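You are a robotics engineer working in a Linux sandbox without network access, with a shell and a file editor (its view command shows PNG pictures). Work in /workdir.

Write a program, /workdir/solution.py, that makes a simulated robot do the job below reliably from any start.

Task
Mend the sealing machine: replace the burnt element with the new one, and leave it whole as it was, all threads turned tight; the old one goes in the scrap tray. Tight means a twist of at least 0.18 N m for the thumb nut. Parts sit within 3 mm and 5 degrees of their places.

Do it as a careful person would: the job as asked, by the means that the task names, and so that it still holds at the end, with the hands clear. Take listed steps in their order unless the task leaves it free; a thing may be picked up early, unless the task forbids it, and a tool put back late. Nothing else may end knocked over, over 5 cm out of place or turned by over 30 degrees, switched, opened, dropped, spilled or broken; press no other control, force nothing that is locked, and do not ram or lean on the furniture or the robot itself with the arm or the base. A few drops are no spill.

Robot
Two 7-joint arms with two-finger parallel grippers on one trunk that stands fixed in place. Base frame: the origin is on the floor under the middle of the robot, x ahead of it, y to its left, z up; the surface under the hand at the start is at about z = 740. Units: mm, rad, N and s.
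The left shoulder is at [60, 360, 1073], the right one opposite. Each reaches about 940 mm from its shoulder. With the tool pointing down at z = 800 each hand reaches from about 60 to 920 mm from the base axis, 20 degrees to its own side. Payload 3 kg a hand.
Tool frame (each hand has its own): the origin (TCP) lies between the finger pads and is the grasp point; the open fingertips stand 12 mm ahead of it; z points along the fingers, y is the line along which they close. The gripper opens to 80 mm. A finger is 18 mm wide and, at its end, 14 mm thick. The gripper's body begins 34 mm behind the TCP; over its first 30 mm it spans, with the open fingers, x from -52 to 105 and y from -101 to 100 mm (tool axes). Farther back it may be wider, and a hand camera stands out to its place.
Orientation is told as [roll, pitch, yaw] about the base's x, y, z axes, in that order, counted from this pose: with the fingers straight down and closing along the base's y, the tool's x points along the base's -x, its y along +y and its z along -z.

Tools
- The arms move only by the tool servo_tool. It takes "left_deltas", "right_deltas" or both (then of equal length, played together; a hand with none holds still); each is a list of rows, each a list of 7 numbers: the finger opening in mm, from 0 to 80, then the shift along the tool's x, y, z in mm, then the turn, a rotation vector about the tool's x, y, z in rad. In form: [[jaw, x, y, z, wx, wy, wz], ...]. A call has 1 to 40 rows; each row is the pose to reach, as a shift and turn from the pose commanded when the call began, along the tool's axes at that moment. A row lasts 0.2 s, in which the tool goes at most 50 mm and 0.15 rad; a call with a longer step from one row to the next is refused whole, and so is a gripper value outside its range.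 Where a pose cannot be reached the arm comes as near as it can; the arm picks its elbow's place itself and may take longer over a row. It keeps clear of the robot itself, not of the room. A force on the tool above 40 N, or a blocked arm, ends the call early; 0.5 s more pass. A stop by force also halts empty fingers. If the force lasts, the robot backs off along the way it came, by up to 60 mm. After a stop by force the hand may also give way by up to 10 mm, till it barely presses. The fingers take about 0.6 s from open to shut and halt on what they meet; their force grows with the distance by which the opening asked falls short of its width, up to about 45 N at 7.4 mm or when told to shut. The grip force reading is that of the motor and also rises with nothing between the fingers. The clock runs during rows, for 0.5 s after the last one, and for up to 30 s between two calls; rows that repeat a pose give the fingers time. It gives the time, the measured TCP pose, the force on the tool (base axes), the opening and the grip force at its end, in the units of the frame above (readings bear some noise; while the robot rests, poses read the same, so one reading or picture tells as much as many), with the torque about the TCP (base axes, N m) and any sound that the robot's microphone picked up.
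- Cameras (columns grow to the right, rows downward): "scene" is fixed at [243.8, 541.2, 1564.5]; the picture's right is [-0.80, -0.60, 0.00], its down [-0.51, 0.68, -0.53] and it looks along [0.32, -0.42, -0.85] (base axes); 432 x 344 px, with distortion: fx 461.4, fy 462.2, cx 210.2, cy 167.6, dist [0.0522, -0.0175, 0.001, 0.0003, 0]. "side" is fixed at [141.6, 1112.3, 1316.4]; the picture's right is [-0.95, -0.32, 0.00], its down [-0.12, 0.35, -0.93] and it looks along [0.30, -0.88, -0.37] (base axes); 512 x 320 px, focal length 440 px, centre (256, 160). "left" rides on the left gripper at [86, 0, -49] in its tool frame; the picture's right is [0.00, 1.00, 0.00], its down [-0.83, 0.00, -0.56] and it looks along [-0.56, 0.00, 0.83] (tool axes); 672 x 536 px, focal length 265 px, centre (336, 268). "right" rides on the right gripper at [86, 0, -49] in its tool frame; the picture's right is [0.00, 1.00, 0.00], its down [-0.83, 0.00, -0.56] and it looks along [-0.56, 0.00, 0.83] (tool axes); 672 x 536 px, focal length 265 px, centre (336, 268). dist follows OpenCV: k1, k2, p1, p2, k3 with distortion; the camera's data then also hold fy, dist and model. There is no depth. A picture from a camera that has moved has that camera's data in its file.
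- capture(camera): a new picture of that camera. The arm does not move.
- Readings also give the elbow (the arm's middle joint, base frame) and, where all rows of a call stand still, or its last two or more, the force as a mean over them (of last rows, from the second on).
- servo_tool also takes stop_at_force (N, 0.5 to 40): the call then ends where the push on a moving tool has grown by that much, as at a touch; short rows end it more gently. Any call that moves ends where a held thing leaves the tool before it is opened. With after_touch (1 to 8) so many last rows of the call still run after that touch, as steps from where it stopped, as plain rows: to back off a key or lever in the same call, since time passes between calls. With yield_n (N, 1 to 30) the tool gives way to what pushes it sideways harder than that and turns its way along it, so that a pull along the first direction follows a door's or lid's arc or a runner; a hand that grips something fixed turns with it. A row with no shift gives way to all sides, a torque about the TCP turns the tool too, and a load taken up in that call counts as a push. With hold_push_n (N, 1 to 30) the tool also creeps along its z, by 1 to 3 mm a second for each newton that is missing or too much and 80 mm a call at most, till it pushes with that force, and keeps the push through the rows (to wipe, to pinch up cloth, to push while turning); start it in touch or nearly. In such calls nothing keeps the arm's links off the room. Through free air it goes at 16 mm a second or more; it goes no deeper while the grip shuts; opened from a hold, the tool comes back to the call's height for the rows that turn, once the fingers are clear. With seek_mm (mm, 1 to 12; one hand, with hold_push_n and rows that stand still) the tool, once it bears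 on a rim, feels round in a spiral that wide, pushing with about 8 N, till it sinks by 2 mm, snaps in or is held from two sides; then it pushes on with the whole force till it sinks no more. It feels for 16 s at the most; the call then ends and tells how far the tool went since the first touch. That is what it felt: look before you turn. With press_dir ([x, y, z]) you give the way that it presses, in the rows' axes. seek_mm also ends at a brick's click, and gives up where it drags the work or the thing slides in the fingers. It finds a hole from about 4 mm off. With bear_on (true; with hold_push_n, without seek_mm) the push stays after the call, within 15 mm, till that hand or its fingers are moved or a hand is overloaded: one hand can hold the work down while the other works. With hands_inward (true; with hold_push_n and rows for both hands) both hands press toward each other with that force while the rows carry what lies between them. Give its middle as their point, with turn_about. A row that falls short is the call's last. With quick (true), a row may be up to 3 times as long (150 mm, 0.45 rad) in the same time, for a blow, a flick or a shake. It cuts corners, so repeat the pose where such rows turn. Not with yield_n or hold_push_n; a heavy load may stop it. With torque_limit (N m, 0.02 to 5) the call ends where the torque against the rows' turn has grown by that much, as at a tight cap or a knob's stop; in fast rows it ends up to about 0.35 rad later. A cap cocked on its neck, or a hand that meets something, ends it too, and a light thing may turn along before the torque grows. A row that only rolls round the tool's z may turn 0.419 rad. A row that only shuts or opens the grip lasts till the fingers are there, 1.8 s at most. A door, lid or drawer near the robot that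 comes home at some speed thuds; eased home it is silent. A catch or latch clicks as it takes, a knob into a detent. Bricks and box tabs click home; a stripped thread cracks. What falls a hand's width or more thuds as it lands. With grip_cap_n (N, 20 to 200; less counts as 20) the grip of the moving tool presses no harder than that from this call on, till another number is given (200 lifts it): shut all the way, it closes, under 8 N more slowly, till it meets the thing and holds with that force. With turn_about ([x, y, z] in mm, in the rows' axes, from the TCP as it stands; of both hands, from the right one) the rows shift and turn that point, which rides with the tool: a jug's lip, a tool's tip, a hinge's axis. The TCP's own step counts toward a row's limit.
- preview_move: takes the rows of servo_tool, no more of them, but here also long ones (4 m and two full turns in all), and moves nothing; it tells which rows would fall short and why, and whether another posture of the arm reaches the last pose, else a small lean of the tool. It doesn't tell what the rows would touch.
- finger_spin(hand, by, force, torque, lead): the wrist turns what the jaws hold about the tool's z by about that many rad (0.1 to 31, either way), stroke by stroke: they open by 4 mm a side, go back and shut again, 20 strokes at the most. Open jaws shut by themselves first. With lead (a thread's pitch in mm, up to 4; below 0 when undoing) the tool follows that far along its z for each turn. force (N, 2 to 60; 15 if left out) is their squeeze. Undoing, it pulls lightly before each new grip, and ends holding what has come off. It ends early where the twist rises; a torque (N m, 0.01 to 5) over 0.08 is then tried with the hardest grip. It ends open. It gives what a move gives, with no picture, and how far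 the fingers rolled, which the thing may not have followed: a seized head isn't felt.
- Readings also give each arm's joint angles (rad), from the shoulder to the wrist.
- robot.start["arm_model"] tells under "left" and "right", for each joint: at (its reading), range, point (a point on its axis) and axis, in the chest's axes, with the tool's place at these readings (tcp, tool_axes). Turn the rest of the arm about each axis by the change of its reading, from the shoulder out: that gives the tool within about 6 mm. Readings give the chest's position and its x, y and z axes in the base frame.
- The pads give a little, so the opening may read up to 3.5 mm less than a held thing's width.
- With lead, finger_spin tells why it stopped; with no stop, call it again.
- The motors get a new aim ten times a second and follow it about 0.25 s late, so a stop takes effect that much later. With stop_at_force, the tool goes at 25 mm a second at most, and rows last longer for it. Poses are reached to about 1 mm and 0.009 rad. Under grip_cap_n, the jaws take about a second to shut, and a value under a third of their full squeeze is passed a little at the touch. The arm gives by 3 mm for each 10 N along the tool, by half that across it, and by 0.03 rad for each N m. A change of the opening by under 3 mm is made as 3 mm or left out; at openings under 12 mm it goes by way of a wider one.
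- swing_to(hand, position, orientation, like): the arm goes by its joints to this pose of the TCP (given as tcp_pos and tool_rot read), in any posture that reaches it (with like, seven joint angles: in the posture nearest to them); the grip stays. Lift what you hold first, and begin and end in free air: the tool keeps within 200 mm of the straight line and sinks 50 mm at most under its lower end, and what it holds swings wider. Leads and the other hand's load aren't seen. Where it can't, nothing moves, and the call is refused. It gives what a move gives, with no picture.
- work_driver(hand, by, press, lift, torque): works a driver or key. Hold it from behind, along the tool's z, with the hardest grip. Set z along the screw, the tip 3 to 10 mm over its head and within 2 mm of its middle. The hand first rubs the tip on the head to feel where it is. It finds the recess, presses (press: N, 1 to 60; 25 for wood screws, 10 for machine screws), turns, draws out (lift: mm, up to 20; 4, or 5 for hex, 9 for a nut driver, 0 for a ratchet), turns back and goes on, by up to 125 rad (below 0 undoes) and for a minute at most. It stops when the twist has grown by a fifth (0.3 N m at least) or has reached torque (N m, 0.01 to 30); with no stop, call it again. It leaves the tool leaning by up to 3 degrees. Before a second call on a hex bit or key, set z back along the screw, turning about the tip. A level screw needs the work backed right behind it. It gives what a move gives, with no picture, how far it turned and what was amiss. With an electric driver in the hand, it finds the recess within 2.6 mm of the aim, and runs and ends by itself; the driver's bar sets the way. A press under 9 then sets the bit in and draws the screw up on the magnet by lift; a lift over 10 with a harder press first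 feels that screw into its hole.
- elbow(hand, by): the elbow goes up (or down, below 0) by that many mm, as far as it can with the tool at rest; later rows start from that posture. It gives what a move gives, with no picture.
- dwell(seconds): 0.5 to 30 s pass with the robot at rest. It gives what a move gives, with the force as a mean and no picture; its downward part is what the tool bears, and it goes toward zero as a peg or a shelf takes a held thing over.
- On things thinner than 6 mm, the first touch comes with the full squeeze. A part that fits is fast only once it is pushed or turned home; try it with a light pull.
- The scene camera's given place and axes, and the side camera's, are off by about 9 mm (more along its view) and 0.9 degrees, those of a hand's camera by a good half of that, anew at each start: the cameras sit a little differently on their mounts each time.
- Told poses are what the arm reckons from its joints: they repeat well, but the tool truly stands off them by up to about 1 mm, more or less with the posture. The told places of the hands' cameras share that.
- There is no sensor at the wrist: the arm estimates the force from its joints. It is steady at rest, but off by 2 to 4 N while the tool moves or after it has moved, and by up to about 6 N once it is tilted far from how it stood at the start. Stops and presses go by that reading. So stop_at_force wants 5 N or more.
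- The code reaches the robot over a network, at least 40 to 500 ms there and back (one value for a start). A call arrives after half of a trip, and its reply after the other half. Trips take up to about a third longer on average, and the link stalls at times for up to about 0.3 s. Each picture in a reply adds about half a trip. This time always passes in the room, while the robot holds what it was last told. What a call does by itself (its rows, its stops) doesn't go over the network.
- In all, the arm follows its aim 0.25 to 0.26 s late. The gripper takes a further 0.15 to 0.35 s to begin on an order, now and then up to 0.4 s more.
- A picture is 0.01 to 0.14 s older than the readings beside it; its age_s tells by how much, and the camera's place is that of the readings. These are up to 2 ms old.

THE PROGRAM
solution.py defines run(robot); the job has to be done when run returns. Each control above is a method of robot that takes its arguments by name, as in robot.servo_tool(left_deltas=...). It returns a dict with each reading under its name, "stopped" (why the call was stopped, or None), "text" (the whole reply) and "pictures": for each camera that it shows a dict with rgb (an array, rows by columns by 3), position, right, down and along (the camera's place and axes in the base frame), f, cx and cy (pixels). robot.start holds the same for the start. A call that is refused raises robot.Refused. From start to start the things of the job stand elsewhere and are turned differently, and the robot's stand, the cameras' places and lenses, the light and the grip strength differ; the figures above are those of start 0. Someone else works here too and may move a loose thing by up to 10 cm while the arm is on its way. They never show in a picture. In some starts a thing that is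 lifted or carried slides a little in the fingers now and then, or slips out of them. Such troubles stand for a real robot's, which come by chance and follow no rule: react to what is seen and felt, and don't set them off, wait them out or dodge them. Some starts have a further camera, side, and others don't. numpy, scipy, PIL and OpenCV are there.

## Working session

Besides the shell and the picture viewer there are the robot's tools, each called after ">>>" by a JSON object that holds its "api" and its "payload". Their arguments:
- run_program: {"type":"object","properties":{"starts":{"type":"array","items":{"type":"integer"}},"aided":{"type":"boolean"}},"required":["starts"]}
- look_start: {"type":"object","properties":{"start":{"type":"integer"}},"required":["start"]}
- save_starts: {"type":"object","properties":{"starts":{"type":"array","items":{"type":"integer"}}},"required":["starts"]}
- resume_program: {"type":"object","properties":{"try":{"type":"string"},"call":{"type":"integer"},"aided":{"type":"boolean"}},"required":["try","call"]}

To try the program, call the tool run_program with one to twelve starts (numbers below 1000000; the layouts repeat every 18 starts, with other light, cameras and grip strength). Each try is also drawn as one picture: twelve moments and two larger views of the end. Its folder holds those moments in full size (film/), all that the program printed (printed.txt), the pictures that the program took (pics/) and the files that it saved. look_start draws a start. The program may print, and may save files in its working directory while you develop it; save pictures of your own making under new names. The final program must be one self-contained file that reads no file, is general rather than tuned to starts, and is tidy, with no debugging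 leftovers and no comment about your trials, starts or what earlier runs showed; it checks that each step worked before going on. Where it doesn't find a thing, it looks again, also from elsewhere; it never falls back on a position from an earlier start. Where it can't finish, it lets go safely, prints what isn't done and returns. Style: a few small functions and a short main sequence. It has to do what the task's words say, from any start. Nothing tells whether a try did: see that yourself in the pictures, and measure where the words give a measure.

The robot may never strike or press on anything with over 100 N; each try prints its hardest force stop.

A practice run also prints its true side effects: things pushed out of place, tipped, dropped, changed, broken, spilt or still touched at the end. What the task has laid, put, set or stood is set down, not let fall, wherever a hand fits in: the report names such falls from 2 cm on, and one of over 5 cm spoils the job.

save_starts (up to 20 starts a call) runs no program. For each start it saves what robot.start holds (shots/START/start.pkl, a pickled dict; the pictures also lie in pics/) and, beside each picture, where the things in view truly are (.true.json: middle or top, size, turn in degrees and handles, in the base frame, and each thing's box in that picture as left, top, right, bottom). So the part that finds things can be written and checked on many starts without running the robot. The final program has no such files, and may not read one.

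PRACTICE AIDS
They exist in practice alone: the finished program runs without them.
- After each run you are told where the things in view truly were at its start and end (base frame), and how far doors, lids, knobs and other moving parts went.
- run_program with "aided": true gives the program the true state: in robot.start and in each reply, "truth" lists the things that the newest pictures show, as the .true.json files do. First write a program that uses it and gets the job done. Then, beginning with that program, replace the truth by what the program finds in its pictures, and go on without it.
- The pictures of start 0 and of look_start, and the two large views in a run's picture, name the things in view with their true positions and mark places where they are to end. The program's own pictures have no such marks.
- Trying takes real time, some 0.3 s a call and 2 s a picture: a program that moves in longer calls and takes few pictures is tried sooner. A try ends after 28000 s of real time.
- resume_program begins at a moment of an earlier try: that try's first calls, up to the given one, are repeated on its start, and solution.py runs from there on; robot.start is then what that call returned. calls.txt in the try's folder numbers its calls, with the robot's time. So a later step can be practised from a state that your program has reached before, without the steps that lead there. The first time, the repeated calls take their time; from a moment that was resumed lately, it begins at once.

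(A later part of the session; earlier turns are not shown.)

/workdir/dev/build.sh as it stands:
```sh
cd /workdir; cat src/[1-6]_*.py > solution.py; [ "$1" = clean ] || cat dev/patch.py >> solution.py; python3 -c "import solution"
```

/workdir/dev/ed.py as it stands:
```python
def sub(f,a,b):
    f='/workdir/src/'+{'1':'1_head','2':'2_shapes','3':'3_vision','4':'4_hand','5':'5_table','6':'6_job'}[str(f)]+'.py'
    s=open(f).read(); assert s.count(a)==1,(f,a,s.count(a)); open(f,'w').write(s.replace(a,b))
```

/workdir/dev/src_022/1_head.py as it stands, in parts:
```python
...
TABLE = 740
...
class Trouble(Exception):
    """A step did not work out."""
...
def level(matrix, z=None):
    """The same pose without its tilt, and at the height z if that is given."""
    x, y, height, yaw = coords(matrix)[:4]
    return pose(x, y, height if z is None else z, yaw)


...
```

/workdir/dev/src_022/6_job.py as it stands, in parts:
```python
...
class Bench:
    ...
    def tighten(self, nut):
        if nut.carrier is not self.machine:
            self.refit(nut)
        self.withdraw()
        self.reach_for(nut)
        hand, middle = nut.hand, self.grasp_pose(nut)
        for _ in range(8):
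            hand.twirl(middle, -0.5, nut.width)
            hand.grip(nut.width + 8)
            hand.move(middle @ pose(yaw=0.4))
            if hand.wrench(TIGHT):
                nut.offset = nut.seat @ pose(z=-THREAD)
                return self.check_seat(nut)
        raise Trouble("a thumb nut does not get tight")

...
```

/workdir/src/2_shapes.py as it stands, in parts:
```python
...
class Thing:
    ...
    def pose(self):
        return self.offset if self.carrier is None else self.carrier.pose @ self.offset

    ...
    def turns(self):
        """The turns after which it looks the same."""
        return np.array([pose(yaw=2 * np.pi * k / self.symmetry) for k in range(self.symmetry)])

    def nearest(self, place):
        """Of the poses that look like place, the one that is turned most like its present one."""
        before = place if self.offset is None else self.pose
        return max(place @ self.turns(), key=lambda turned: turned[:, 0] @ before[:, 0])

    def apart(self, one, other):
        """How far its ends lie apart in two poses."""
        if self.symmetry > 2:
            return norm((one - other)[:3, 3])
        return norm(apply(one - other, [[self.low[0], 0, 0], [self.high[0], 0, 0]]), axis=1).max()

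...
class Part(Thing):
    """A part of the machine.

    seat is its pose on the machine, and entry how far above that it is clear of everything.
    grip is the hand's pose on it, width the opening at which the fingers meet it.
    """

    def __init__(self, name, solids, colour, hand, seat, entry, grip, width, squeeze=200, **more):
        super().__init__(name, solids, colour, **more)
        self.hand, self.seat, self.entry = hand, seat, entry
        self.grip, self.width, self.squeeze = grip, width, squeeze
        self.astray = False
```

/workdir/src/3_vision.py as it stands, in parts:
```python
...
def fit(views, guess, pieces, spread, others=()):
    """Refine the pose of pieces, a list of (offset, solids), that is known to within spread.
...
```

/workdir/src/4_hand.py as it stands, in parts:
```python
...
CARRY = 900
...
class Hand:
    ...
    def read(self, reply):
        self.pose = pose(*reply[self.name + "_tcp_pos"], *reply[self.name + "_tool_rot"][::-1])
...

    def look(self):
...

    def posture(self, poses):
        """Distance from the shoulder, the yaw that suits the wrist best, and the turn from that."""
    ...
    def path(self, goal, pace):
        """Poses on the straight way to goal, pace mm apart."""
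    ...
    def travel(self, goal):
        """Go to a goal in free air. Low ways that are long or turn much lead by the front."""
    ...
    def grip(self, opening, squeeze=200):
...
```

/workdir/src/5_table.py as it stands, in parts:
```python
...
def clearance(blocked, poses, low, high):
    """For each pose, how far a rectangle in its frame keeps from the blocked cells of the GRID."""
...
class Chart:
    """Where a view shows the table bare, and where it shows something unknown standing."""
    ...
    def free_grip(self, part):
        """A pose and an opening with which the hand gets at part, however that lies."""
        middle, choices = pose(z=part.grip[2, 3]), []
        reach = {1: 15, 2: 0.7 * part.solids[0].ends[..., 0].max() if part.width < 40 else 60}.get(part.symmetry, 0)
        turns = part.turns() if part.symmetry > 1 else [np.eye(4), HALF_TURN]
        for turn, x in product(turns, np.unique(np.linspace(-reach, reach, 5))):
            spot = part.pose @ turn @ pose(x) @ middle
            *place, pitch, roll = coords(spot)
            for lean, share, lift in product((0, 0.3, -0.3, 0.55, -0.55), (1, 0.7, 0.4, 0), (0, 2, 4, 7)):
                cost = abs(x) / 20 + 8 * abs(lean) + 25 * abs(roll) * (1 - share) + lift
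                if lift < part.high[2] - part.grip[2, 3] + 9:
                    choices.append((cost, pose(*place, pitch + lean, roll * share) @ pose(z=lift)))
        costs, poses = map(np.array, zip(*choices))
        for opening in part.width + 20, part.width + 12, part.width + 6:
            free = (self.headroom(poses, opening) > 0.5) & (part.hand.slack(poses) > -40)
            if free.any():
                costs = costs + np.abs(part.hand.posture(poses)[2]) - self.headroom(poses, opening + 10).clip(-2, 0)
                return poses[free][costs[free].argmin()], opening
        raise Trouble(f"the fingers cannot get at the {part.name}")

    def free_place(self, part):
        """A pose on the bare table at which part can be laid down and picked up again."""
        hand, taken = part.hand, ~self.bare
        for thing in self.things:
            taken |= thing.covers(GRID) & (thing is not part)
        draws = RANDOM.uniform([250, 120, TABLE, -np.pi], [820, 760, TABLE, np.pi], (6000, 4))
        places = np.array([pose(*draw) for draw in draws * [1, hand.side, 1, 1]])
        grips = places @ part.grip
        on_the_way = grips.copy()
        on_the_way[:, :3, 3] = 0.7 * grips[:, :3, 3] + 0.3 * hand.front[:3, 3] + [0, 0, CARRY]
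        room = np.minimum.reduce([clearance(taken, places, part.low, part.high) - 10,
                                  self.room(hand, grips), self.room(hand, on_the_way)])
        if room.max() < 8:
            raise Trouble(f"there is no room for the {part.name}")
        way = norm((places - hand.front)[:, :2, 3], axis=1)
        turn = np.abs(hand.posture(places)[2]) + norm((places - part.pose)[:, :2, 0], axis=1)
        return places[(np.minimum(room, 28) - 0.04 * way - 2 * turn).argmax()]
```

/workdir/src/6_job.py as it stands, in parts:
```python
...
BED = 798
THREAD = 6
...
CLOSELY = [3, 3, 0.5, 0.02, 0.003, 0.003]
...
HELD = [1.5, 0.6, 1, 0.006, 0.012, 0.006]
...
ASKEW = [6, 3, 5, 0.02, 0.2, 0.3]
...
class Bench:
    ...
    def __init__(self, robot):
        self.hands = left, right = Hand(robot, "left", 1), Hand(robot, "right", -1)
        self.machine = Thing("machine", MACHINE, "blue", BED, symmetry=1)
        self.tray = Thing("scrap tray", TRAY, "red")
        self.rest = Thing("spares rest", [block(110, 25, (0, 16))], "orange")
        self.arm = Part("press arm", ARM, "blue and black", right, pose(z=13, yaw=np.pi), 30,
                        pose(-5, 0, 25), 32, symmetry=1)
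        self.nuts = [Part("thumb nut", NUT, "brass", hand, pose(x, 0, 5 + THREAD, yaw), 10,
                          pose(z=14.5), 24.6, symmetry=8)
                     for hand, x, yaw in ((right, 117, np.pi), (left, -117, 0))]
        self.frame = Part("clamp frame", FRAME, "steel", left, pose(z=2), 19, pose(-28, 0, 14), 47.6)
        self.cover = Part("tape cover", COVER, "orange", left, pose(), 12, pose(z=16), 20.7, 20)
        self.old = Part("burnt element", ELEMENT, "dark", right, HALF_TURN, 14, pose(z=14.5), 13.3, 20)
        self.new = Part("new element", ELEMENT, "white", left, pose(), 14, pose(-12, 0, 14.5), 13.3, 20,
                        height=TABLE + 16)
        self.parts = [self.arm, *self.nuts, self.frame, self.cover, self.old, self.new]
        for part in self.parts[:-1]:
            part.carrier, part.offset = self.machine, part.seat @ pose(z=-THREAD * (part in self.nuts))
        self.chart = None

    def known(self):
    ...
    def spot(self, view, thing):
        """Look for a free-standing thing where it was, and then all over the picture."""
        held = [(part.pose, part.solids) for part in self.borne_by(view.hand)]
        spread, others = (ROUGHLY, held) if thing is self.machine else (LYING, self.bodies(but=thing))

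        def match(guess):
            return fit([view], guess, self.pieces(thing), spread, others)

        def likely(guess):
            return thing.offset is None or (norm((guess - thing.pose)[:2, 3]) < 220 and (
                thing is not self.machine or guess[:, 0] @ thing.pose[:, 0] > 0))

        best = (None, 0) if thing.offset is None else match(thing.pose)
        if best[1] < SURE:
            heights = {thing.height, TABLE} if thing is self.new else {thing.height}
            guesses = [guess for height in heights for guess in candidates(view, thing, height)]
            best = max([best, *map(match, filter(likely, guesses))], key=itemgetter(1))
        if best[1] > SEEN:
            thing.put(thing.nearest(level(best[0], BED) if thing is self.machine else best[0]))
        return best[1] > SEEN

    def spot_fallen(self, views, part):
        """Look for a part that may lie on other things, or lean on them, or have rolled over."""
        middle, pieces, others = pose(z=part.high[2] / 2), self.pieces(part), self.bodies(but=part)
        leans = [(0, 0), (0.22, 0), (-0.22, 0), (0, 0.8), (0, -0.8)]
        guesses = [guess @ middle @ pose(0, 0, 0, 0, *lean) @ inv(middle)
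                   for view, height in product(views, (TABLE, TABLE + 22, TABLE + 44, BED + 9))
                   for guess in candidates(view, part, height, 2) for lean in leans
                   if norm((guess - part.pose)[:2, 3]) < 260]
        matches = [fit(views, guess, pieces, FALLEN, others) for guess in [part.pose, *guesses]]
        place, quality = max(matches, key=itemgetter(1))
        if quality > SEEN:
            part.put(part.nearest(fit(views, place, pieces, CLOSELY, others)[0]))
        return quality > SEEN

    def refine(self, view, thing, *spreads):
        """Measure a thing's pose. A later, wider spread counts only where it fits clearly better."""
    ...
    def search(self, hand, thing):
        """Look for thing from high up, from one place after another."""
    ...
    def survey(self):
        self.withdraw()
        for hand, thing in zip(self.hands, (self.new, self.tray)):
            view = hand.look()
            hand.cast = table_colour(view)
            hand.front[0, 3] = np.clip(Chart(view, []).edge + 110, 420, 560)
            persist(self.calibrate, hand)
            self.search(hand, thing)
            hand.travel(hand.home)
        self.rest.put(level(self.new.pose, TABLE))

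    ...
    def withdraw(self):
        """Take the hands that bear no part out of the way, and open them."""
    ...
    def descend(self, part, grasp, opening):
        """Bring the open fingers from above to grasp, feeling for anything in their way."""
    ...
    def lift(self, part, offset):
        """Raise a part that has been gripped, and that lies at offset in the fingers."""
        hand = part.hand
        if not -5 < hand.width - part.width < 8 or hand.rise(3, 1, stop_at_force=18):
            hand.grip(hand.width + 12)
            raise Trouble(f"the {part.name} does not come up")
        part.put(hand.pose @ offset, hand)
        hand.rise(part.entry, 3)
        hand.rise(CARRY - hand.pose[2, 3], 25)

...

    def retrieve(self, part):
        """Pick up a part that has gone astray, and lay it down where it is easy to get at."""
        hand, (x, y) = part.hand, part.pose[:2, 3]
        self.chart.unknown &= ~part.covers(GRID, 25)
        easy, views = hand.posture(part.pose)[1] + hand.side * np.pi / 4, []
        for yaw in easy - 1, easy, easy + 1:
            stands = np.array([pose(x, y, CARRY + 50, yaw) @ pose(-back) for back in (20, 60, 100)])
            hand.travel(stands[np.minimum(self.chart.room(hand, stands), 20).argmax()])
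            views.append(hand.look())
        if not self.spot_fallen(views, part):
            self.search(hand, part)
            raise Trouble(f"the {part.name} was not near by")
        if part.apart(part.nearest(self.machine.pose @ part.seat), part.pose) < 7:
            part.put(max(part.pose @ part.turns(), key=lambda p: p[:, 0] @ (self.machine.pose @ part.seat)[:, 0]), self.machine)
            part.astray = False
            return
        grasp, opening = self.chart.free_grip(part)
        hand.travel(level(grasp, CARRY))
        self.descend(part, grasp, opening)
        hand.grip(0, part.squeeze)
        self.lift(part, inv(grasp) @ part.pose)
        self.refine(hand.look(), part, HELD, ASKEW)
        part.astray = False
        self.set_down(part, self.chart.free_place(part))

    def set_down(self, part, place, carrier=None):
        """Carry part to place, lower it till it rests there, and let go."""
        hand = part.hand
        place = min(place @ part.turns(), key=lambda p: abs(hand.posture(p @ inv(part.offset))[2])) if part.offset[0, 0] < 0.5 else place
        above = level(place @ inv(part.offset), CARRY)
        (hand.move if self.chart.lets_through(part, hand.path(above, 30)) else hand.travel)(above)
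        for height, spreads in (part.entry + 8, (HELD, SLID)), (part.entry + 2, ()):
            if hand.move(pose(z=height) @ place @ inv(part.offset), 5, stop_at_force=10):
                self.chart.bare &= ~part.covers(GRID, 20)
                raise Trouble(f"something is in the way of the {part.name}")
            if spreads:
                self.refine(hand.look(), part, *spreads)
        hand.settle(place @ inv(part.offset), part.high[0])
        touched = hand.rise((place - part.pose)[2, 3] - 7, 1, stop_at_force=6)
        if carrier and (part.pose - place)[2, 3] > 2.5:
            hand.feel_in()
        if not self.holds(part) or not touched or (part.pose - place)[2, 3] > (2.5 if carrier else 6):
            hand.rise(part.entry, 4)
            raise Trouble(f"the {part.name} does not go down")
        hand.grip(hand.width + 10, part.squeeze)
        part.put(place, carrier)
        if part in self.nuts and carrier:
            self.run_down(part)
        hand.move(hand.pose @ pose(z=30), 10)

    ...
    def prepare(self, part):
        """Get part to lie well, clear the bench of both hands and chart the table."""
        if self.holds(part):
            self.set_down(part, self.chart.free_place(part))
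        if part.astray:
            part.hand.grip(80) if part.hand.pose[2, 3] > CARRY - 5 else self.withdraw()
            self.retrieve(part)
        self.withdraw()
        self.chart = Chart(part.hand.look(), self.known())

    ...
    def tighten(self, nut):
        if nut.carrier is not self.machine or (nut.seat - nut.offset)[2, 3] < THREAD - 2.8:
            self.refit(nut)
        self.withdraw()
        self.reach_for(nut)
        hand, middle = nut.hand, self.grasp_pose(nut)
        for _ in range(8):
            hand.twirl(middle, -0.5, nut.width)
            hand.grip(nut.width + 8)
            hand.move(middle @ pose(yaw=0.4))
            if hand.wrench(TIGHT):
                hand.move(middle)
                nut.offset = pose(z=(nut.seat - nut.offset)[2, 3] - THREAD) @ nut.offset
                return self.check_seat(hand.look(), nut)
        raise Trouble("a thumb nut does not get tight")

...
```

```bash
cd /workdir && cat dev/patch.py dev/lib.py dev/lg.py dev/tb.py dev/x2.py dev/exp.sh dev/ed.py; nproc
```

```text
# ---- development logging
import pickle, time, traceback
np.set_printoptions(suppress=True, precision=2, linewidth=200)
_S = np.array([1, 1, 1, 1e3, 1e3, 1e3]); _st = dict(n=0, calls=0, t=0, bench=None)
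def _log(*a):
    with open('log.txt', 'a') as f: print(*a, file=f)
def _c(m): return ' '.join(f'{v:.1f}' for v in coords(m)[:3]) + ' | ' + ' '.join(f'{v:.0f}' for v in coords(m)[3:] * 1e3)
class _Robot:
    def __init__(s, r): s.r, s.start, s.Refused = r, r.start, r.Refused
    def servo_tool(s, **k):
        o = s.r.servo_tool(**k); _st['calls'] += 1; _st['t'] = o['time']; h = 'left' if 'left_deltas' in k else 'right'
        x = [l for l in o['text'].split('\n') if not l.startswith(('left', 'right', 'chest', 'time', 'stops so far'))]
        _log(f"  c{_st['calls']} t{o['time']:.0f} {h[0]} n{len(k[h+'_deltas'])}", {a: b for a, b in k.items() if 'deltas' not in a} or '', o[h+'_tcp_pos'], o[h+'_tool_rot'][::-1], 'w', o[h+'_width'], 'F', o[h+'_force'], 'Tz', o[h+'_wrist_torque'][2], 'j3', o[h+'_joint angles'][2], 'ey', round(o[h+'_elbow'][1]), ('X ' + ' '.join(x)[:200]) if ''.join(x) else '')
        return o
    def swing_to(s, **k):
        o = s.r.swing_to(**k); _st['calls'] += 1; h = k['hand']
        x = [l for l in o['text'].split('\n') if not l.startswith(('left', 'right', 'chest', 'time', 'stops so far'))]
        _log(f"  c{_st['calls']} t{o['time']:.0f} {h[0]} swing", o[h+'_tcp_pos'], 'j3', o[h+'_joint angles'][2], ('X ' + ' '.join(x)[:200]) if ''.join(x) else ''); return o
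    def finger_spin(s, **k):
        o = s.r.finger_spin(**k); _st['calls'] += 1; h = k['hand']
        x = [l for l in o['text'].split('\n') if not l.startswith(('left', 'right', 'chest', 'time', 'stops so far'))]
        _log(f"  c{_st['calls']} t{o['time']:.0f} {h[0]} spin", o[h+'_tcp_pos'], o[h+'_tool_rot'][2], 'X ' + ' '.join(x)[:200]); return o
    def capture(s, **k):
        o = s.r.capture(**k); _st['calls'] += 1; _st['truth'] = o.get('truth'); return o
_look = Hand.look
def look(self):
    v = _look(self); _st['n'] += 1; v.n = _st['n']; b = _st['bench']
    pic = dict(rgb=cv2.imencode('.png', v.rgb)[1], f=v.focal, cx=v.centre[0], cy=v.centre[1], position=v.told[:3, 3], right=v.told[:3, 0], down=v.told[:3, 1], along=v.told[:3, 2])
    pickle.dump(dict(pic=pic, pose=self.pose, width=self.width, mount=self.mount, cast=self.cast, truth=_st['truth'], hand=self.name, state=_state(b)), open(f'v{v.n}.pkl', 'wb'))
    _log(f"LOOK v{v.n} c{_st['calls']} {self.name}", _c(self.pose)); return v
Hand.look = look
def _all(b): return [b.machine, b.tray, b.rest, *b.parts]
def _state(b):
    return dict(things=[(None if t.carrier is None else t.carrier.name, None if t.offset is None else t.offset.tolist()) for t in _all(b)], grip=b.old.grip.tolist(),
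                hands=[(h.mount.tolist(), list(map(float, h.cast)), h.bracket.tolist(), float(h.jaw)) for h in b.hands])
_fit = fit
def fit(views, guess, pieces, spread, others=()):
    p, q = _fit(views, guess, pieces, spread, others); view = views[0]
    if spread is FALLEN: return p, q
    name = [t.name for t in _all(_st['bench']) if t.solids is pieces[0][1]][-1]
    _log(f"   FIT v{view.n} {name} s{spread[0]:.0f} q{q:.2f} at", _c(p), ' d', _c(inv(guess) @ p)); return p, q
def _traced(name):
    f = getattr(Bench, name)
    def g(self, *a):
        _st['bench'] = self
        _log(f"== {name} {getattr(a[0], 'name', '') if a else ''} c{_st['calls']} t{_st['t']:.0f} cpu{time.process_time():.0f}")
        if name in ('park', 'scrap', 'refit', 'tighten'): pickle.dump(_state(self), open(f"s{_st['calls']}.pkl", 'wb'))
        try: return f(self, *a)
        except Trouble as e: _log('!! TROUBLE', name, e); raise
        finally:
            if a and isinstance(a[0], Part) and a[0].offset is not None: _log('   ->', name, getattr(a[0].carrier, 'name', None), _c(a[0].offset))
    g.__name__ = name; setattr(Bench, name, g)
for _n in 'survey calibrate park scrap refit take tighten retrieve set_down'.split(): _traced(_n)
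_run = run
def run(robot):
    try: _run(_Robot(robot))
    except Exception: _log(traceback.format_exc()); raise
    _log('END', _st['t'], _st['calls'], time.process_time())
import sys,glob,pickle,types
for f in sorted(glob.glob('/workdir/src/[1-6]_*.py')): exec(compile(open(f).read(),f,'exec'))
np.set_printoptions(suppress=True,precision=2,linewidth=170)
S=np.array([1,1,1,1e3,1e3,1e3])
def loadv(f,mount=np.eye(4),w=80,cast=(0,0)):
    d=pickle.load(open('/workdir/runs/'+f+'.pkl','rb'))
    P=d['pose'] if 'pose' in d else np.block([[d['R']@np.diag([-1,1,-1]),d['p'][:,None]],[0,0,0,1]])
    h=types.SimpleNamespace(pose=P,width=d.get('width',w),mount=d.get('mount',mount),cast=np.array(d.get('cast',cast),float))
    if d['pic']['rgb'].ndim<3: d['pic']['rgb']=cv2.imdecode(d['pic']['rgb'],1)
    v=View(d['pic'],h); v.truth=d.get('truth'); v.d=d; return v
def draw(v,bodies,others=(),z=2,crop=True):
    pts=v.project(v.outline(bodies,others)[0])[0]; im=v.rgb[...,::-1]
    lo,hi=(np.maximum(pts.min(0)-12,0).astype(int),np.minimum(pts.max(0)+12,[672,536]).astype(int)) if crop else (np.array([0,0]),np.array([672,536]))
    im=cv2.resize(im[lo[1]:hi[1],lo[0]:hi[0]],None,fx=z,fy=z,interpolation=cv2.INTER_CUBIC)
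    for q in (pts-lo+.5)*z-.5: cv2.circle(im,(int(q[0]*16),int(q[1]*16)),14,(0,255,0),-1,cv2.LINE_AA,4)
    return im[::-1,::-1]
def tile(ims,W=2000,out='/workdir/v.png'):
    rows=[];cur=[];w=0
    for im in ims:
        if w+im.shape[1]>W and cur: rows.append(cur); cur=[]; w=0
        cur.append(im); w+=im.shape[1]
    rows.append(cur); W=max(sum(i.shape[1] for i in r) for r in rows); o_=[]
    for r in rows:
        h=max(i.shape[0] for i in r); o=np.zeros((h,W,3),np.uint8); x=0
        for i in r: o[:i.shape[0],x:x+i.shape[1]]=i; x+=i.shape[1]
        o_.append(o)
    cv2.imwrite(out,np.vstack(o_))
def tr(v,name): return [t for t in v.truth if t['name']==name and 'centre' in t]
WHOLE=[(pose(),MACHINE),(pose(),COVER),(pose(z=2),FRAME),(pose(117,0,5),NUT),(pose(-117,0,5),NUT),(pose(z=13,yaw=np.pi),ARM)]
def fake():
    d={}
    for h in ('left','right'): d.update({h+'_tcp_pos':[400,0,1000],h+'_tool_rot':[0,0,0],h+'_width':80,h+'_wrist_torque':[0,0,0],h+'_joint angles':[0]*7})
    d['pictures']={h:dict(position=[0,0,0],right=[1,0,0],down=[0,1,0],along=[0,0,1]) for h in ('left','right')}
    return types.SimpleNamespace(start=d)
def allof(b): return [b.machine,b.tray,b.rest,*b.parts]
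def restore(b,st):
    who={'left':b.hands[0],'right':b.hands[1],'machine':b.machine,None:None}
    for t,(c,o) in zip(allof(b),st['things']): t.carrier=who[c]; t.offset=None if o is None else np.array(o)
    b.old.grip=np.array(st['grip'])
    for h,(m,c,br,j) in zip(b.hands,st['hands']): h.mount,h.cast,h.bracket,h.jaw=np.array(m),np.array(c),np.array(br),j
def lb(run,n):
    v=loadv(f'{run}/v{n}'); b=Bench(fake()); restore(b,v.d['state']); h=b.hands[v.d['hand']=='right']; h.pose,h.width=v.d['pose'],v.d['width']; v.hand=h; v.n=n; return b,v
def show(b,v,things,z=1,crop=False):
    return draw(v,[(t.pose,t.solids) for t in things],[(t.pose,t.solids) for t in b.known() if t not in things],z=z,crop=crop)
def c(m): return ' '.join(f'{v:.1f}' for v in coords(m)[:3]) + ' | ' + ' '.join(f'{v:.0f}' for v in coords(m)[3:] * 1e3)
import sys,re
run=sys.argv[1]; mode=sys.argv[2] if len(sys.argv)>2 else 'f'; a=int(sys.argv[3]) if len(sys.argv)>3 else 0; b=int(sys.argv[4]) if len(sys.argv)>4 else 10**9
c=0
for l in open(f'/workdir/runs/{run}/log.txt'):
    l=l.rstrip(); m=re.search(r'\bc(\d+)\b',l)
    if m: c=int(m[1])
    if not a<=c<=b: continue
    if l.startswith('  c'):
        if mode!='a' and not (' X ' in l or 'stop_at' in l): continue
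        l=re.sub(r"[\[\],{}']",'',l); l=re.sub(r'stops so far.*?(stopped|$)',r'\1',l); l=l.replace('stop_at_force:','saf').replace('grip_cap_n:','cap').replace('torque_limit:','tl'); l=re.sub(r' ey -?\d+','',l)[:190]
    if l.startswith('LOOK') and mode!='a': continue
    if mode=='s' and ('FIT' in l or l.startswith('  c')): continue
    print(l.replace('FIT ','').replace('   ',' '))
import sys,re,glob
# troubles with the lines before them
n=int(sys.argv[2]) if len(sys.argv)>2 else 3; lim=int(sys.argv[3]) if len(sys.argv)>3 else 99
for f in sorted(glob.glob(f'/workdir/runs/{sys.argv[1]}/log.txt')):
    L=[l.rstrip() for l in open(f)]; k=0; step=''
    for i,l in enumerate(L):
        if re.match('== (park|scrap|refit|tighten|survey)',l): step=l
        if l.startswith('!!') and not (L[i-1].startswith(('!!','   ->')) ) and k<lim:
            k+=1; print('##',f.split('/')[-2],step[3:],'|',l[11:])
            for x in L[i-n:i]:
                x=re.sub(r"[\[\],{}']",'',x); x=re.sub(r' j3 \S+ ey -?\d+','',x).replace('FIT ','').replace('stop_at_force:','saf').replace('grip_cap_n:','cap').replace('the force on the tool changed by as much as was asked','touch'); x=re.sub(r'; the commanded.*','',x)
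                print('  ',re.sub(' +',' ',x)[:170])

def run(robot):
    R=_Robot(robot); st=pickle.loads(STATE)
    robot.start['pictures']={h:dict(position=[0,0,0],right=[1,0,0],down=[0,1,0],along=[0,0,1]) for h in ('left','right')}
    b=Bench(R); _st['bench']=b
    who={'left':b.hands[0],'right':b.hands[1],'machine':b.machine,None:None}
    for t,(c,o) in zip(_all(b),st['things']): t.carrier=who[c]; t.offset=None if o is None else np.array(o)
    for h,(m,c,br,j) in zip(b.hands,st['hands']): h.mount,h.cast,h.bracket,h.jaw=np.array(m),np.array(c),np.array(br),j
    for nut in b.nuts[::-1]:
        b.withdraw(); hand=nut.hand; op=nut.width+10
        def truth(tag):
            o=robot.capture(camera=hand.name); t=min([t for t in o['truth'] if 'nut' in t['name'] and 'centre' in t],key=lambda t:norm(np.array(t['centre'])-nut.pose[:3,3]))
            _log('T',tag,t['centre'],t['yaw'])
        def spin(**k):
            hand.grip(op); hand.move(mid@pose(yaw=.45)); hand.settle(mid@pose(yaw=.45),0)
            o=robot.finger_spin(hand=hand.name,**k); hand.read(o); hand.jaw=hand.width
            _log('SPIN',k,o['time'],_c(inv(mid)@hand.pose),hand.width,[l for l in o['text'].split('\n') if not l.startswith(('left','right','chest','time'))],o['stopped'],[x for x in o if not x.startswith(('left','right','chest'))])
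            truth('')
        b.reach_for(nut); mid=b.grasp_pose(nut); truth('start'); hand.grip(op)
        hand.move(mid@pose(yaw=.6)); hand.twirl(2,1,op); truth('loosened')
        for i in range(5): spin(by=.9,force=20,torque=.22,lead=1.)
        for i in range(2): spin(by=.9,force=45,torque=.3,lead=1.)
        for i in range(3):
            hand.grip(op); hand.move(mid@pose(yaw=.45)); hand.grip(0); hand.move(mid@pose(yaw=-.45))
            o=robot.dwell(seconds=1.); _log('DW',o[hand.name+'_wrist_torque'],o[hand.name+'_tool_rot'],o[hand.name+'_gripper_force']); truth('plain')
        hand.grip(op); hand.rise(70)
    b.withdraw()
# usage: exp.sh xfile statefile
cd /workdir; cat src/[1-6]_*.py dev/patch.py > solution.py; python3 -c "print('STATE =',repr(open('$2','rb').read()))" >> solution.py; cat $1 >> solution.py; python3 -c "import solution"
def sub(f,a,b):
    f='/workdir/src/'+{'1':'1_head','2':'2_shapes','3':'3_vision','4':'4_hand','5':'5_table','6':'6_job'}[str(f)]+'.py'
    s=open(f).read(); assert s.count(a)==1,(f,a,s.count(a)); open(f,'w').write(s.replace(a,b))
2
```

```bash
cd /workdir && grep -h -A1 "left the tool" runs/0*/log.txt | cut -c1-260 | head -20; grep -h "TRAY\|tray" runs/022_start1*/log.txt | head -5; ls runs | tail -10
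```

```text
  c227 t596 l n10  [445.8, 455.8, 900.3] [-0.249, 0.002, 0.0] w 0.0 F [-1.3, 1.6, 0.9] Tz -0.2 j3 -0.194 ey 378 X heard: thud stopped in row 4 (left hand): the held thing left the tool; the commanded pose is now the measured one
!! TROUBLE park the left hand did not get through
--
  c91 t262 r n8  [521.6, -70.4, 836.2] [1.7, 0.0, 0.003] w 0.0 F [0.7, 1.0, -1.0] Tz -0.13 j3 0.232 ey -281 X stopped in row 8 (right hand): the held thing left the tool; the commanded pose is now the measured one
!! TROUBLE take the right hand did not get through
--
  c496 t1256 r n10  [657.1, -396.7, 841.5] [-0.033, -0.003, 0.0] w 0.0 F [1.1, 0.4, -1.0] Tz -0.02 j3 -0.108 ey -359 X stopped in row 4 (right hand): the held thing left the tool; the commanded pose is now the measured one
!! TROUBLE take the right hand did not get through
--
  c133 t447 l n29 {'stop_at_force': 10} [460.6, 352.7, 817.4] [-0.663, 0.002, 0.003] w 0.0 F [-0.9, 0.0, 1.1] Tz 0.18 j3 -0.089 ey 352 X stopped in row 17 (left hand): the held thing left the tool; the commanded pose is now the measured one
!! TROUBLE park something is in the way of the thumb nut
--
  c398 t1067 r n12  [396.4, -376.9, 836.7] [0.846, 0.003, -0.005] w 0.0 F [-0.3, -1.6, 2.3] Tz -0.1 j3 -0.187 ey -367 X stopped in row 6 (right hand): the held thing left the tool; the commanded pose is now the measured one
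!! TROUBLE take the right hand did not get through
   FIT v10 scrap tray s20 q0.70 at 542.6 -318.0 740.1 | -3 0 -2  d -0.4 -3.0 0.1 | -3 0 -2
   FIT v10 scrap tray s20 q0.71 at 542.6 -318.1 740.4 | 1 2 -3  d 29.6 -0.1 0.4 | 1 2 -3
   FIT v10 scrap tray s20 q0.71 at 542.9 -318.0 740.1 | 2 1 -3  d -30.1 -3.0 0.1 | 2 1 -3
   FIT v50 scrap tray s20 q0.51 at 543.7 -317.2 740.1 | -0 0 -4  d 0.8 0.7 -0.0 | -2 -0 -1
   FIT v50 scrap tray s20 q0.52 at 543.8 -317.3 739.9 | 3141 -0 1  d 2.2 -0.6 -0.1 | 41 -0 1
021_start14
021_start4
022_start0
022_start1
022_start2
022_start3
022_start5
022_start6
022_start7
022_start8
```

```bash
cd /workdir && cat > /tmp/e.py <<'EOF'
import sys; sys.path.insert(0,'dev')
from ed import sub
sub(2,'''    def nearest(self, place):
        """Of the poses that look like place, the one that is turned most like its present one."""
        before = place if self.offset is None else self.pose
        return max(place @ self.turns(), key=lambda turned: turned[:, 0] @ before[:, 0])
''','''    def nearest(self, place, model):
        """Of the poses that look like place, the one that is turned most like model, if any."""
        if model is None:
            return place
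        return max(place @ self.turns(), key=lambda turned: turned[:, 0] @ model[:, 0])
''')
sub(2,'''    seat is its pose on the machine, and entry how far above that it is clear of everything.
    grip is the hand's pose on it, width the opening at which the fingers meet it.
    """

    def __init__(self, name, solids, colour, hand, seat, entry, grip, width, squeeze=200, **more):
        super().__init__(name, solids, colour, **more)
        self.hand, self.seat, self.entry = hand, seat, entry
        self.grip, self.width, self.squeeze = grip, width, squeeze
''','''    seat is its pose on the machine, and entry how far above that it is clear of everything.
    grip is the hand's pose on it, width the opening at which the fingers meet it, and leeway
    how far from its middle it can be gripped at need.
    """

    def __init__(self, name, solids, colour, hand, seat, entry, grip, width,
                 leeway=60, squeeze=200, **more):
        super().__init__(name, solids, colour, **more)
        self.hand, self.seat, self.entry = hand, seat, entry
        self.grip, self.width, self.leeway, self.squeeze = grip, width, leeway, squeeze
''')
sub(6,'pose(-5, 0, 25), 32, symmetry=1)','pose(-5, 0, 25), 32, leeway=15, symmetry=1)')
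sub(6,'pose(z=14.5), 24.6, symmetry=8)','pose(z=14.5), 24.6, leeway=0, symmetry=8)')
sub(6,'pose(z=16), 20.7, 20)','pose(z=16), 20.7, squeeze=20)')
sub(6,'HALF_TURN, 14, pose(z=14.5), 13.3, 20)','HALF_TURN, 14, pose(z=14.5), 13.3,\n                        squeeze=20)')
sub(6,'''pose(-12, 0, 14.5), 13.3, 20,
                        height=TABLE + 16)''','''pose(-12, 0, 14.5), 13.3,
                        squeeze=20, height=TABLE + 16)''')
sub(6,'thing.put(thing.nearest(level(best[0], BED) if thing is self.machine else best[0]))','thing.put(level(best[0], BED) if thing is self.machine else thing.nearest(best[0], thing.pose))')
sub(6,'part.put(part.nearest(fit(views, place, pieces, CLOSELY, others)[0]))','part.put(fit(views, place, pieces, CLOSELY, others)[0])')
sub(6,'part.put(hand.pose @ offset, hand)','part.put(part.nearest(hand.pose @ offset, hand.pose), hand)')
sub(6,'''        place = min(place @ part.turns(), key=lambda p: abs(hand.posture(p @ inv(part.offset))[2])) if part.offset[0, 0] < 0.5 else place
''','')
a=open('src/6_job.py').read()
i=a.index('    def retrieve'); j=a.index('    def set_down')
a=a[:i]+'''    def look_round(self, part):
        """Find a part that has gone astray, from three sides of where it is thought to be."""
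        hand, (x, y) = part.hand, part.pose[:2, 3]
        views = [hand.look()]
        for yaw in hand.posture(part.pose)[1] + hand.side * np.pi / 4 + np.array([-1, 0, 1]):
            stands = np.array([pose(x, y, CARRY + 50, yaw) @ pose(-back) for back in (20, 60, 100)])
            hand.travel(stands[np.minimum(self.chart.room(hand, stands), 20).argmax()])
            views.append(hand.look())
        if not self.spot_fallen(views[1:], part):
            self.search(hand, part)
            raise Trouble(f"the {part.name} was not near by")
        self.chart = Chart(views[0], self.known())

    def retrieve(self, part):
        """Pick up a part that has gone astray, and lay it down where it is easy to get at."""
        hand, seat = part.hand, self.machine.pose @ part.seat
        self.look_round(part)
        if part.apart(seat, part.nearest(part.pose, seat)) < 7:
            part.put(part.nearest(part.pose, seat), self.machine)
            return
        grasp, opening = self.chart.free_grip(part)
        hand.travel(level(grasp, CARRY))
        self.descend(part, grasp, opening)
        hand.grip(0, part.squeeze)
        self.lift(part, inv(grasp) @ part.pose)
        self.refine(hand.look(), part, HELD, ASKEW)
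        self.set_down(part, self.chart.free_place(part))

'''+a[j:]
open('src/6_job.py','w').write(a)
sub(6,'''        if part.astray:
            part.hand.grip(80) if part.hand.pose[2, 3] > CARRY - 5 else self.withdraw()
            self.retrieve(part)
        self.withdraw()
''','''        self.withdraw()
        if part.astray:
            self.retrieve(part)
            self.withdraw()
''')
sub(2,'''        self.astray = False
''','''        self.astray = False

    def put(self, place, carrier=None):
        super().put(place, carrier)
        self.astray &= carrier is None
''')
sub(6,'''                nut.offset = pose(z=(nut.seat - nut.offset)[2, 3] - THREAD) @ nut.offset
''','''                nut.offset = nut.seat @ pose(z=-THREAD)
''')
sub(5,'''        reach = {1: 15, 2: 0.7 * part.solids[0].ends[..., 0].max() if part.width < 40 else 60}.get(part.symmetry, 0)
''','')
sub(5,'np.unique(np.linspace(-reach, reach, 5))','np.unique(np.linspace(-1, 1, 5) * part.leeway)')
sub(5,'''        grips = places @ part.grip
        on_the_way = grips.copy()
        on_the_way[:, :3, 3] = 0.7 * grips[:, :3, 3] + 0.3 * hand.front[:3, 3] + [0, 0, CARRY]
        room = np.minimum.reduce([clearance(taken, places, part.low, part.high) - 10,
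                                  self.room(hand, grips), self.room(hand, on_the_way)])
''','''        grips = places @ part.grip
        on_the_way = grips.copy()
        on_the_way[:, :3, 3] = 0.7 * grips[:, :3, 3] + 0.3 * hand.front[:3, 3] + [0, 0, CARRY]
        room = np.min([self.room(hand, poses) for poses in (grips, places @ inv(part.offset), on_the_way)], 0)
        room = np.minimum(room, clearance(taken, places, part.low, part.high) - 10)
''')
EOF
python3 /tmp/e.py && sh dev/build.sh && echo ok
```

```text
ok
```

>>> {"api": "run_program", "payload": {"starts": [0,4,9,10,11,12], "aided": true}}

```text
start 0: the program ran to its end; ended at 1818 s after 775 calls; force stops 0; side effects: none; picture: runs/023_start0/film.png
truly, at the start (base frame, mm): sealing machine middle [559.0, 18.0, 795.0], turned -116.0 degrees; new element middle [471.0, 330.0, 760.0], turned -15.0 degrees; tape cover middle [574.0, 33.0, 804.0], turned -116.0 degrees; clamp frame middle [574.0, 33.0, 805.0], turned -116.0 degrees; press arm middle [568.0, 22.0, 834.0], turned -116.0 degrees; thumb nut middle [626.0, 138.0, 809.0], turned -116.0 degrees; thumb nut middle [522.0, -71.0, 809.0], turned -116.0 degrees; burnt element middle [574.0, 33.0, 802.0], turned -116.0 degrees; scrap tray top [545.0, -248.0, 744.0], turned 90.0 degrees; spares rest middle [471.0, 330.0, 748.0], turned -105.0 degrees; scrap tray middle [545.0, -248.0, 752.0], turned -90.0 degrees; leaflet middle [834.0, 22.0, 873.0], turned -89.0 degrees
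truly, at the end (base frame, mm): sealing machine middle [558.0, 19.0, 795.0], turned -116.0 degrees; new element middle [573.0, 33.0, 802.0], turned 64.0 degrees; tape cover middle [574.0, 34.0, 804.0], turned -116.0 degrees; clamp frame middle [573.0, 33.0, 805.0], turned -116.0 degrees; press arm middle [567.0, 22.0, 834.0], turned -116.0 degrees; thumb nut middle [625.0, 139.0, 809.0], turned 38.0 degrees; thumb nut middle [521.0, -71.0, 808.0], turned -56.0 degrees; burnt element middle [534.0, -248.0, 748.0], turned -180.0 degrees; scrap tray top [545.0, -248.0, 744.0], turned 90.0 degrees; spares rest middle [471.0, 330.0, 748.0], turned -105.0 degrees; scrap tray middle [545.0, -248.0, 752.0], turned -90.0 degrees
Trying again: the press arm does not sit right.
Trying again: the press arm does not sit right.
Trying again: the press arm does not sit right.
Trying again: the machine is not seen clearly.
Trying again: the right hand did not get through.
Trying again: the right hand did not get through.

start 4: the program ran to its end; ended at 1501 s after 568 calls; force stops 0; side effects: none; picture: runs/023_start4/film.png
truly, at the start (base frame, mm): sealing machine middle [648.0, 54.0, 795.0], turned -133.0 degrees; new element middle [670.0, 373.0, 760.0], turned -21.0 degrees; tape cover middle [666.0, 65.0, 804.0], turned -133.0 degrees; clamp frame middle [666.0, 65.0, 805.0], turned -133.0 degrees; press arm middle [657.0, 55.0, 834.0], turned -133.0 degrees; thumb nut middle [746.0, 151.0, 809.0], turned -133.0 degrees; thumb nut middle [587.0, -21.0, 809.0], turned -133.0 degrees; burnt element middle [666.0, 65.0, 802.0], turned -133.0 degrees; scrap tray top [650.0, -236.0, 744.0], turned 78.0 degrees; scrap tray middle [650.0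, -236.0, 752.0], turned -102.0 degrees; spares rest middle [670.0, 373.0, 748.0], turned -111.0 degrees
truly, at the end (base frame, mm): sealing machine middle [650.0, 53.0, 795.0], turned -133.0 degrees; new element middle [669.0, 64.0, 802.0], turned 47.0 degrees; tape cover middle [669.0, 63.0, 804.0], turned -132.0 degrees; clamp frame middle [669.0, 63.0, 805.0], turned -133.0 degrees; press arm middle [660.0, 53.0, 834.0], turned -133.0 degrees; thumb nut middle [747.0, 150.0, 809.0], turned -49.0 degrees; thumb nut middle [589.0, -23.0, 808.0], turned -70.0 degrees; burnt element middle [657.0, -237.0, 748.0], turned -12.0 degrees; scrap tray top [650.0, -236.0, 744.0], turned 78.0 degrees

start 9: the program ran to its end; ended at 1685 s after 708 calls; force stops 0; side effects: none; picture: runs/023_start9/film.png
truly, at the start (base frame, mm): sealing machine middle [354.0, 21.0, 795.0], turned -90.0 degrees; new element middle [391.0, 347.0, 760.0], turned -17.0 degrees; tape cover middle [360.0, 41.0, 804.0], turned -90.0 degrees; clamp frame middle [360.0, 41.0, 805.0], turned -90.0 degrees; press arm middle [360.0, 28.0, 834.0], turned -90.0 degrees; thumb nut middle [360.0, 158.0, 809.0], turned -90.0 degrees; scrap tray top [440.0, -238.0, 744.0], turned 95.0 degrees; scrap tray middle [440.0, -238.0, 752.0], turned -85.0 degrees; leaflet middle [738.0, 32.0, 873.0], turned -79.0 degrees; spares rest middle [391.0, 347.0, 748.0], turned -107.0 degrees
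truly, at the end (base frame, mm): sealing machine middle [355.0, 21.0, 795.0], turned -90.0 degrees; new element middle [361.0, 41.0, 802.0], turned 90.0 degrees; tape cover middle [362.0, 40.0, 804.0], turned -90.0 degrees; clamp frame middle [362.0, 41.0, 805.0], turned -90.0 degrees; press arm middle [360.0, 27.0, 834.0], turned -90.0 degrees; thumb nut middle [361.0, 158.0, 809.0], turned 45.0 degrees; burnt element middle [429.0, -240.0, 748.0], turned -176.0 degrees; scrap tray top [440.0, -238.0, 744.0], turned 95.0 degrees; spares rest middle [391.0, 347.0, 748.0], turned -107.0 degrees; scrap tray middle [440.0, -238.0, 752.0], turned -85.0 degrees
Trying again: a part slipped out of the right hand.
Trying again: the clamp frame does not go down.
Trying again: the clamp frame does not go down.
Trying again: a part slipped out of the right hand.
Trying again: the right hand did not get through.
Trying again: the right hand did not get through.
Trying again: the right hand did not get through.
Trying again: the right hand did not get through.

start 10: the program ran to its end; ended at 1848 s after 651 calls; force stops 0; side effects: none; picture: runs/023_start10/film.png
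truly, at the start (base frame, mm): sealing machine middle [664.0, 33.0, 795.0], turned -102.0 degrees; new element middle [522.0, 291.0, 760.0], turned -25.0 degrees; tape cover middle [674.0, 51.0, 804.0], turned -102.0 degrees; clamp frame middle [674.0, 51.0, 805.0], turned -102.0 degrees; press arm middle [672.0, 38.0, 834.0], turned -102.0 degrees; thumb nut middle [698.0, 166.0, 809.0], turned -102.0 degrees; thumb nut middle [651.0, -64.0, 809.0], turned -102.0 degrees; burnt element middle [674.0, 51.0, 802.0], turned -102.0 degrees; scrap tray top [583.0, -291.0, 744.0], turned 107.0 degrees; scrap tray middle [583.0, -291.0, 752.0], turned -73.0 degrees; spares rest middle [522.0, 291.0, 748.0], turned -115.0 degrees; leaflet middle [874.0, 84.0, 873.0], turned -88.0 degrees
truly, at the end (base frame, mm): sealing machine middle [664.0, 33.0, 795.0], turned -102.0 degrees; new element middle [675.0, 52.0, 802.0], turned 78.0 degrees; tape cover middle [675.0, 52.0, 804.0], turned -102.0 degrees; clamp frame middle [675.0, 52.0, 805.0], turned -102.0 degrees; press arm middle [599.0, -484.0, 760.0], turned -161.0 degrees; thumb nut middle [698.0, 166.0, 809.0], turned 31.0 degrees; thumb nut middle [650.0, -63.0, 809.0], turned -107.0 degrees; burnt element middle [576.0, -294.0, 748.0], turned -163.0 degrees; scrap tray top [583.0, -291.0, 744.0], turned 107.0 degrees; spares rest middle [522.0, 291.0, 748.0], turned -115.0 degrees; scrap tray middle [583.0, -291.0, 752.0], turned -73.0 degrees
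Trying again: the press arm is not where it was.
Trying again: the fingers did not get round the press arm.
Trying again: the fingers cannot get at the press arm.
Trying again: the fingers cannot get at the press arm.
Trying again: the fingers cannot get at the press arm.
Trying again: the fingers cannot get at the press arm.
Trying again: the fingers cannot get at the press arm.
Stopped: the fingers cannot get at the press arm. Not done: refit the press arm

start 11: the program ran to its end; ended at 938 s after 359 calls; force stops 0; side effects: none; picture: runs/023_start11/film.png
truly, at the start (base frame, mm): sealing machine middle [478.0, 46.0, 795.0], turned -101.0 degrees; new element middle [500.0, 321.0, 760.0], turned 10.0 degrees; tape cover middle [488.0, 65.0, 804.0], turned -101.0 degrees; clamp frame middle [488.0, 65.0, 805.0], turned -101.0 degrees; press arm middle [485.0, 52.0, 834.0], turned -101.0 degrees; thumb nut middle [509.0, 180.0, 809.0], turned -101.0 degrees; thumb nut middle [466.0, -50.0, 809.0], turned -101.0 degrees; burnt element middle [488.0, 65.0, 802.0], turned -101.0 degrees; scrap tray top [515.0, -300.0, 744.0], turned 72.0 degrees; scrap tray middle [515.0, -300.0, 752.0], turned -108.0 degrees; spares rest middle [500.0, 321.0, 748.0], turned -80.0 degrees; tea towel middle [674.0, 570.0, 763.0], its own corners [[736.0, 672.0, 774.0], [622.0, 653.0, 741.0], [667.0, 523.0, 798.0], [770.0, 506.0, 745.0]], 26% lying open; leaflet middle [834.0, -22.0, 873.0], turned -90.0 degrees
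truly, at the end (base frame, mm): sealing machine middle [478.0, 47.0, 795.0], turned -101.0 degrees; new element middle [500.0, 321.0, 760.0], turned 10.0 degrees; tape cover middle [488.0, 65.0, 804.0], turned -101.0 degrees; clamp frame middle [488.0, 66.0, 805.0], turned -101.0 degrees; press arm middle [747.0, -438.0, 763.0], turned -160.0 degrees; thumb nut middle [456.0, 398.0, 746.0], turned 79.0 degrees; thumb nut middle [585.0, -187.0, 746.0], turned 64.0 degrees; burnt element middle [488.0, 65.0, 802.0], turned -101.0 degrees; scrap tray top [515.0, -300.0, 744.0], turned 72.0 degrees; spares rest middle [500.0, 321.0, 748.0], turned -80.0 degrees; scrap tray middle [515.0, -300.0, 752.0], turned -108.0 degrees
Trying again: a part slipped out of the left hand.
Trying again: the clamp frame does not go down.
Trying again: the clamp frame is not to be seen.
Trying again: the clamp frame is not to be seen.
Trying again: the clamp frame is not to be seen.
Trying again: the clamp frame is not to be seen.
Trying again: the clamp frame is not to be seen.
Stopped: the clamp frame is not to be seen. Not done: park the clamp frame, park the tape cover, scrap the burnt element, refit the new element, refit the tape cover, refit the clamp frame, refit the thumb nut, refit the thumb nut, tighten the thumb nut, tighten the thumb nut, refit the press arm

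start 12: the program ran to its end; ended at 1449 s after 524 calls; force stops 0; side effects: none; picture: runs/023_start12/film.png
truly, at the start (base frame, mm): sealing machine middle [574.0, 4.0, 795.0], turned -113.0 degrees; new element middle [599.0, 348.0, 760.0], turned 14.0 degrees; tape cover middle [588.0, 20.0, 804.0], turned -113.0 degrees; clamp frame middle [588.0, 20.0, 805.0], turned -113.0 degrees; press arm middle [583.0, 8.0, 834.0], turned -113.0 degrees; thumb nut middle [633.0, 128.0, 809.0], turned -113.0 degrees; thumb nut middle [543.0, -88.0, 809.0], turned -113.0 degrees; burnt element middle [588.0, 20.0, 802.0], turned -113.0 degrees; scrap tray top [595.0, -250.0, 744.0], turned 89.0 degrees; scrap tray middle [595.0, -250.0, 752.0], turned -91.0 degrees; spares rest middle [599.0, 348.0, 748.0], turned -76.0 degrees
truly, at the end (base frame, mm): sealing machine middle [574.0, 4.0, 795.0], turned -113.0 degrees; new element middle [588.0, 20.0, 802.0], turned -113.0 degrees; tape cover middle [588.0, 19.0, 804.0], turned -113.0 degrees; clamp frame middle [588.0, 20.0, 805.0], turned -113.0 degrees; press arm middle [581.0, 9.0, 834.0], turned -112.0 degrees; thumb nut middle [632.0, 128.0, 809.0], turned 36.0 degrees; burnt element middle [585.0, -251.0, 748.0], turned 179.0 degrees; scrap tray top [595.0, -250.0, 744.0], turned 89.0 degrees; spares rest middle [599.0, 348.0, 748.0], turned -76.0 degrees; scrap tray middle [595.0, -250.0, 752.0], turned -91.0 degrees
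```

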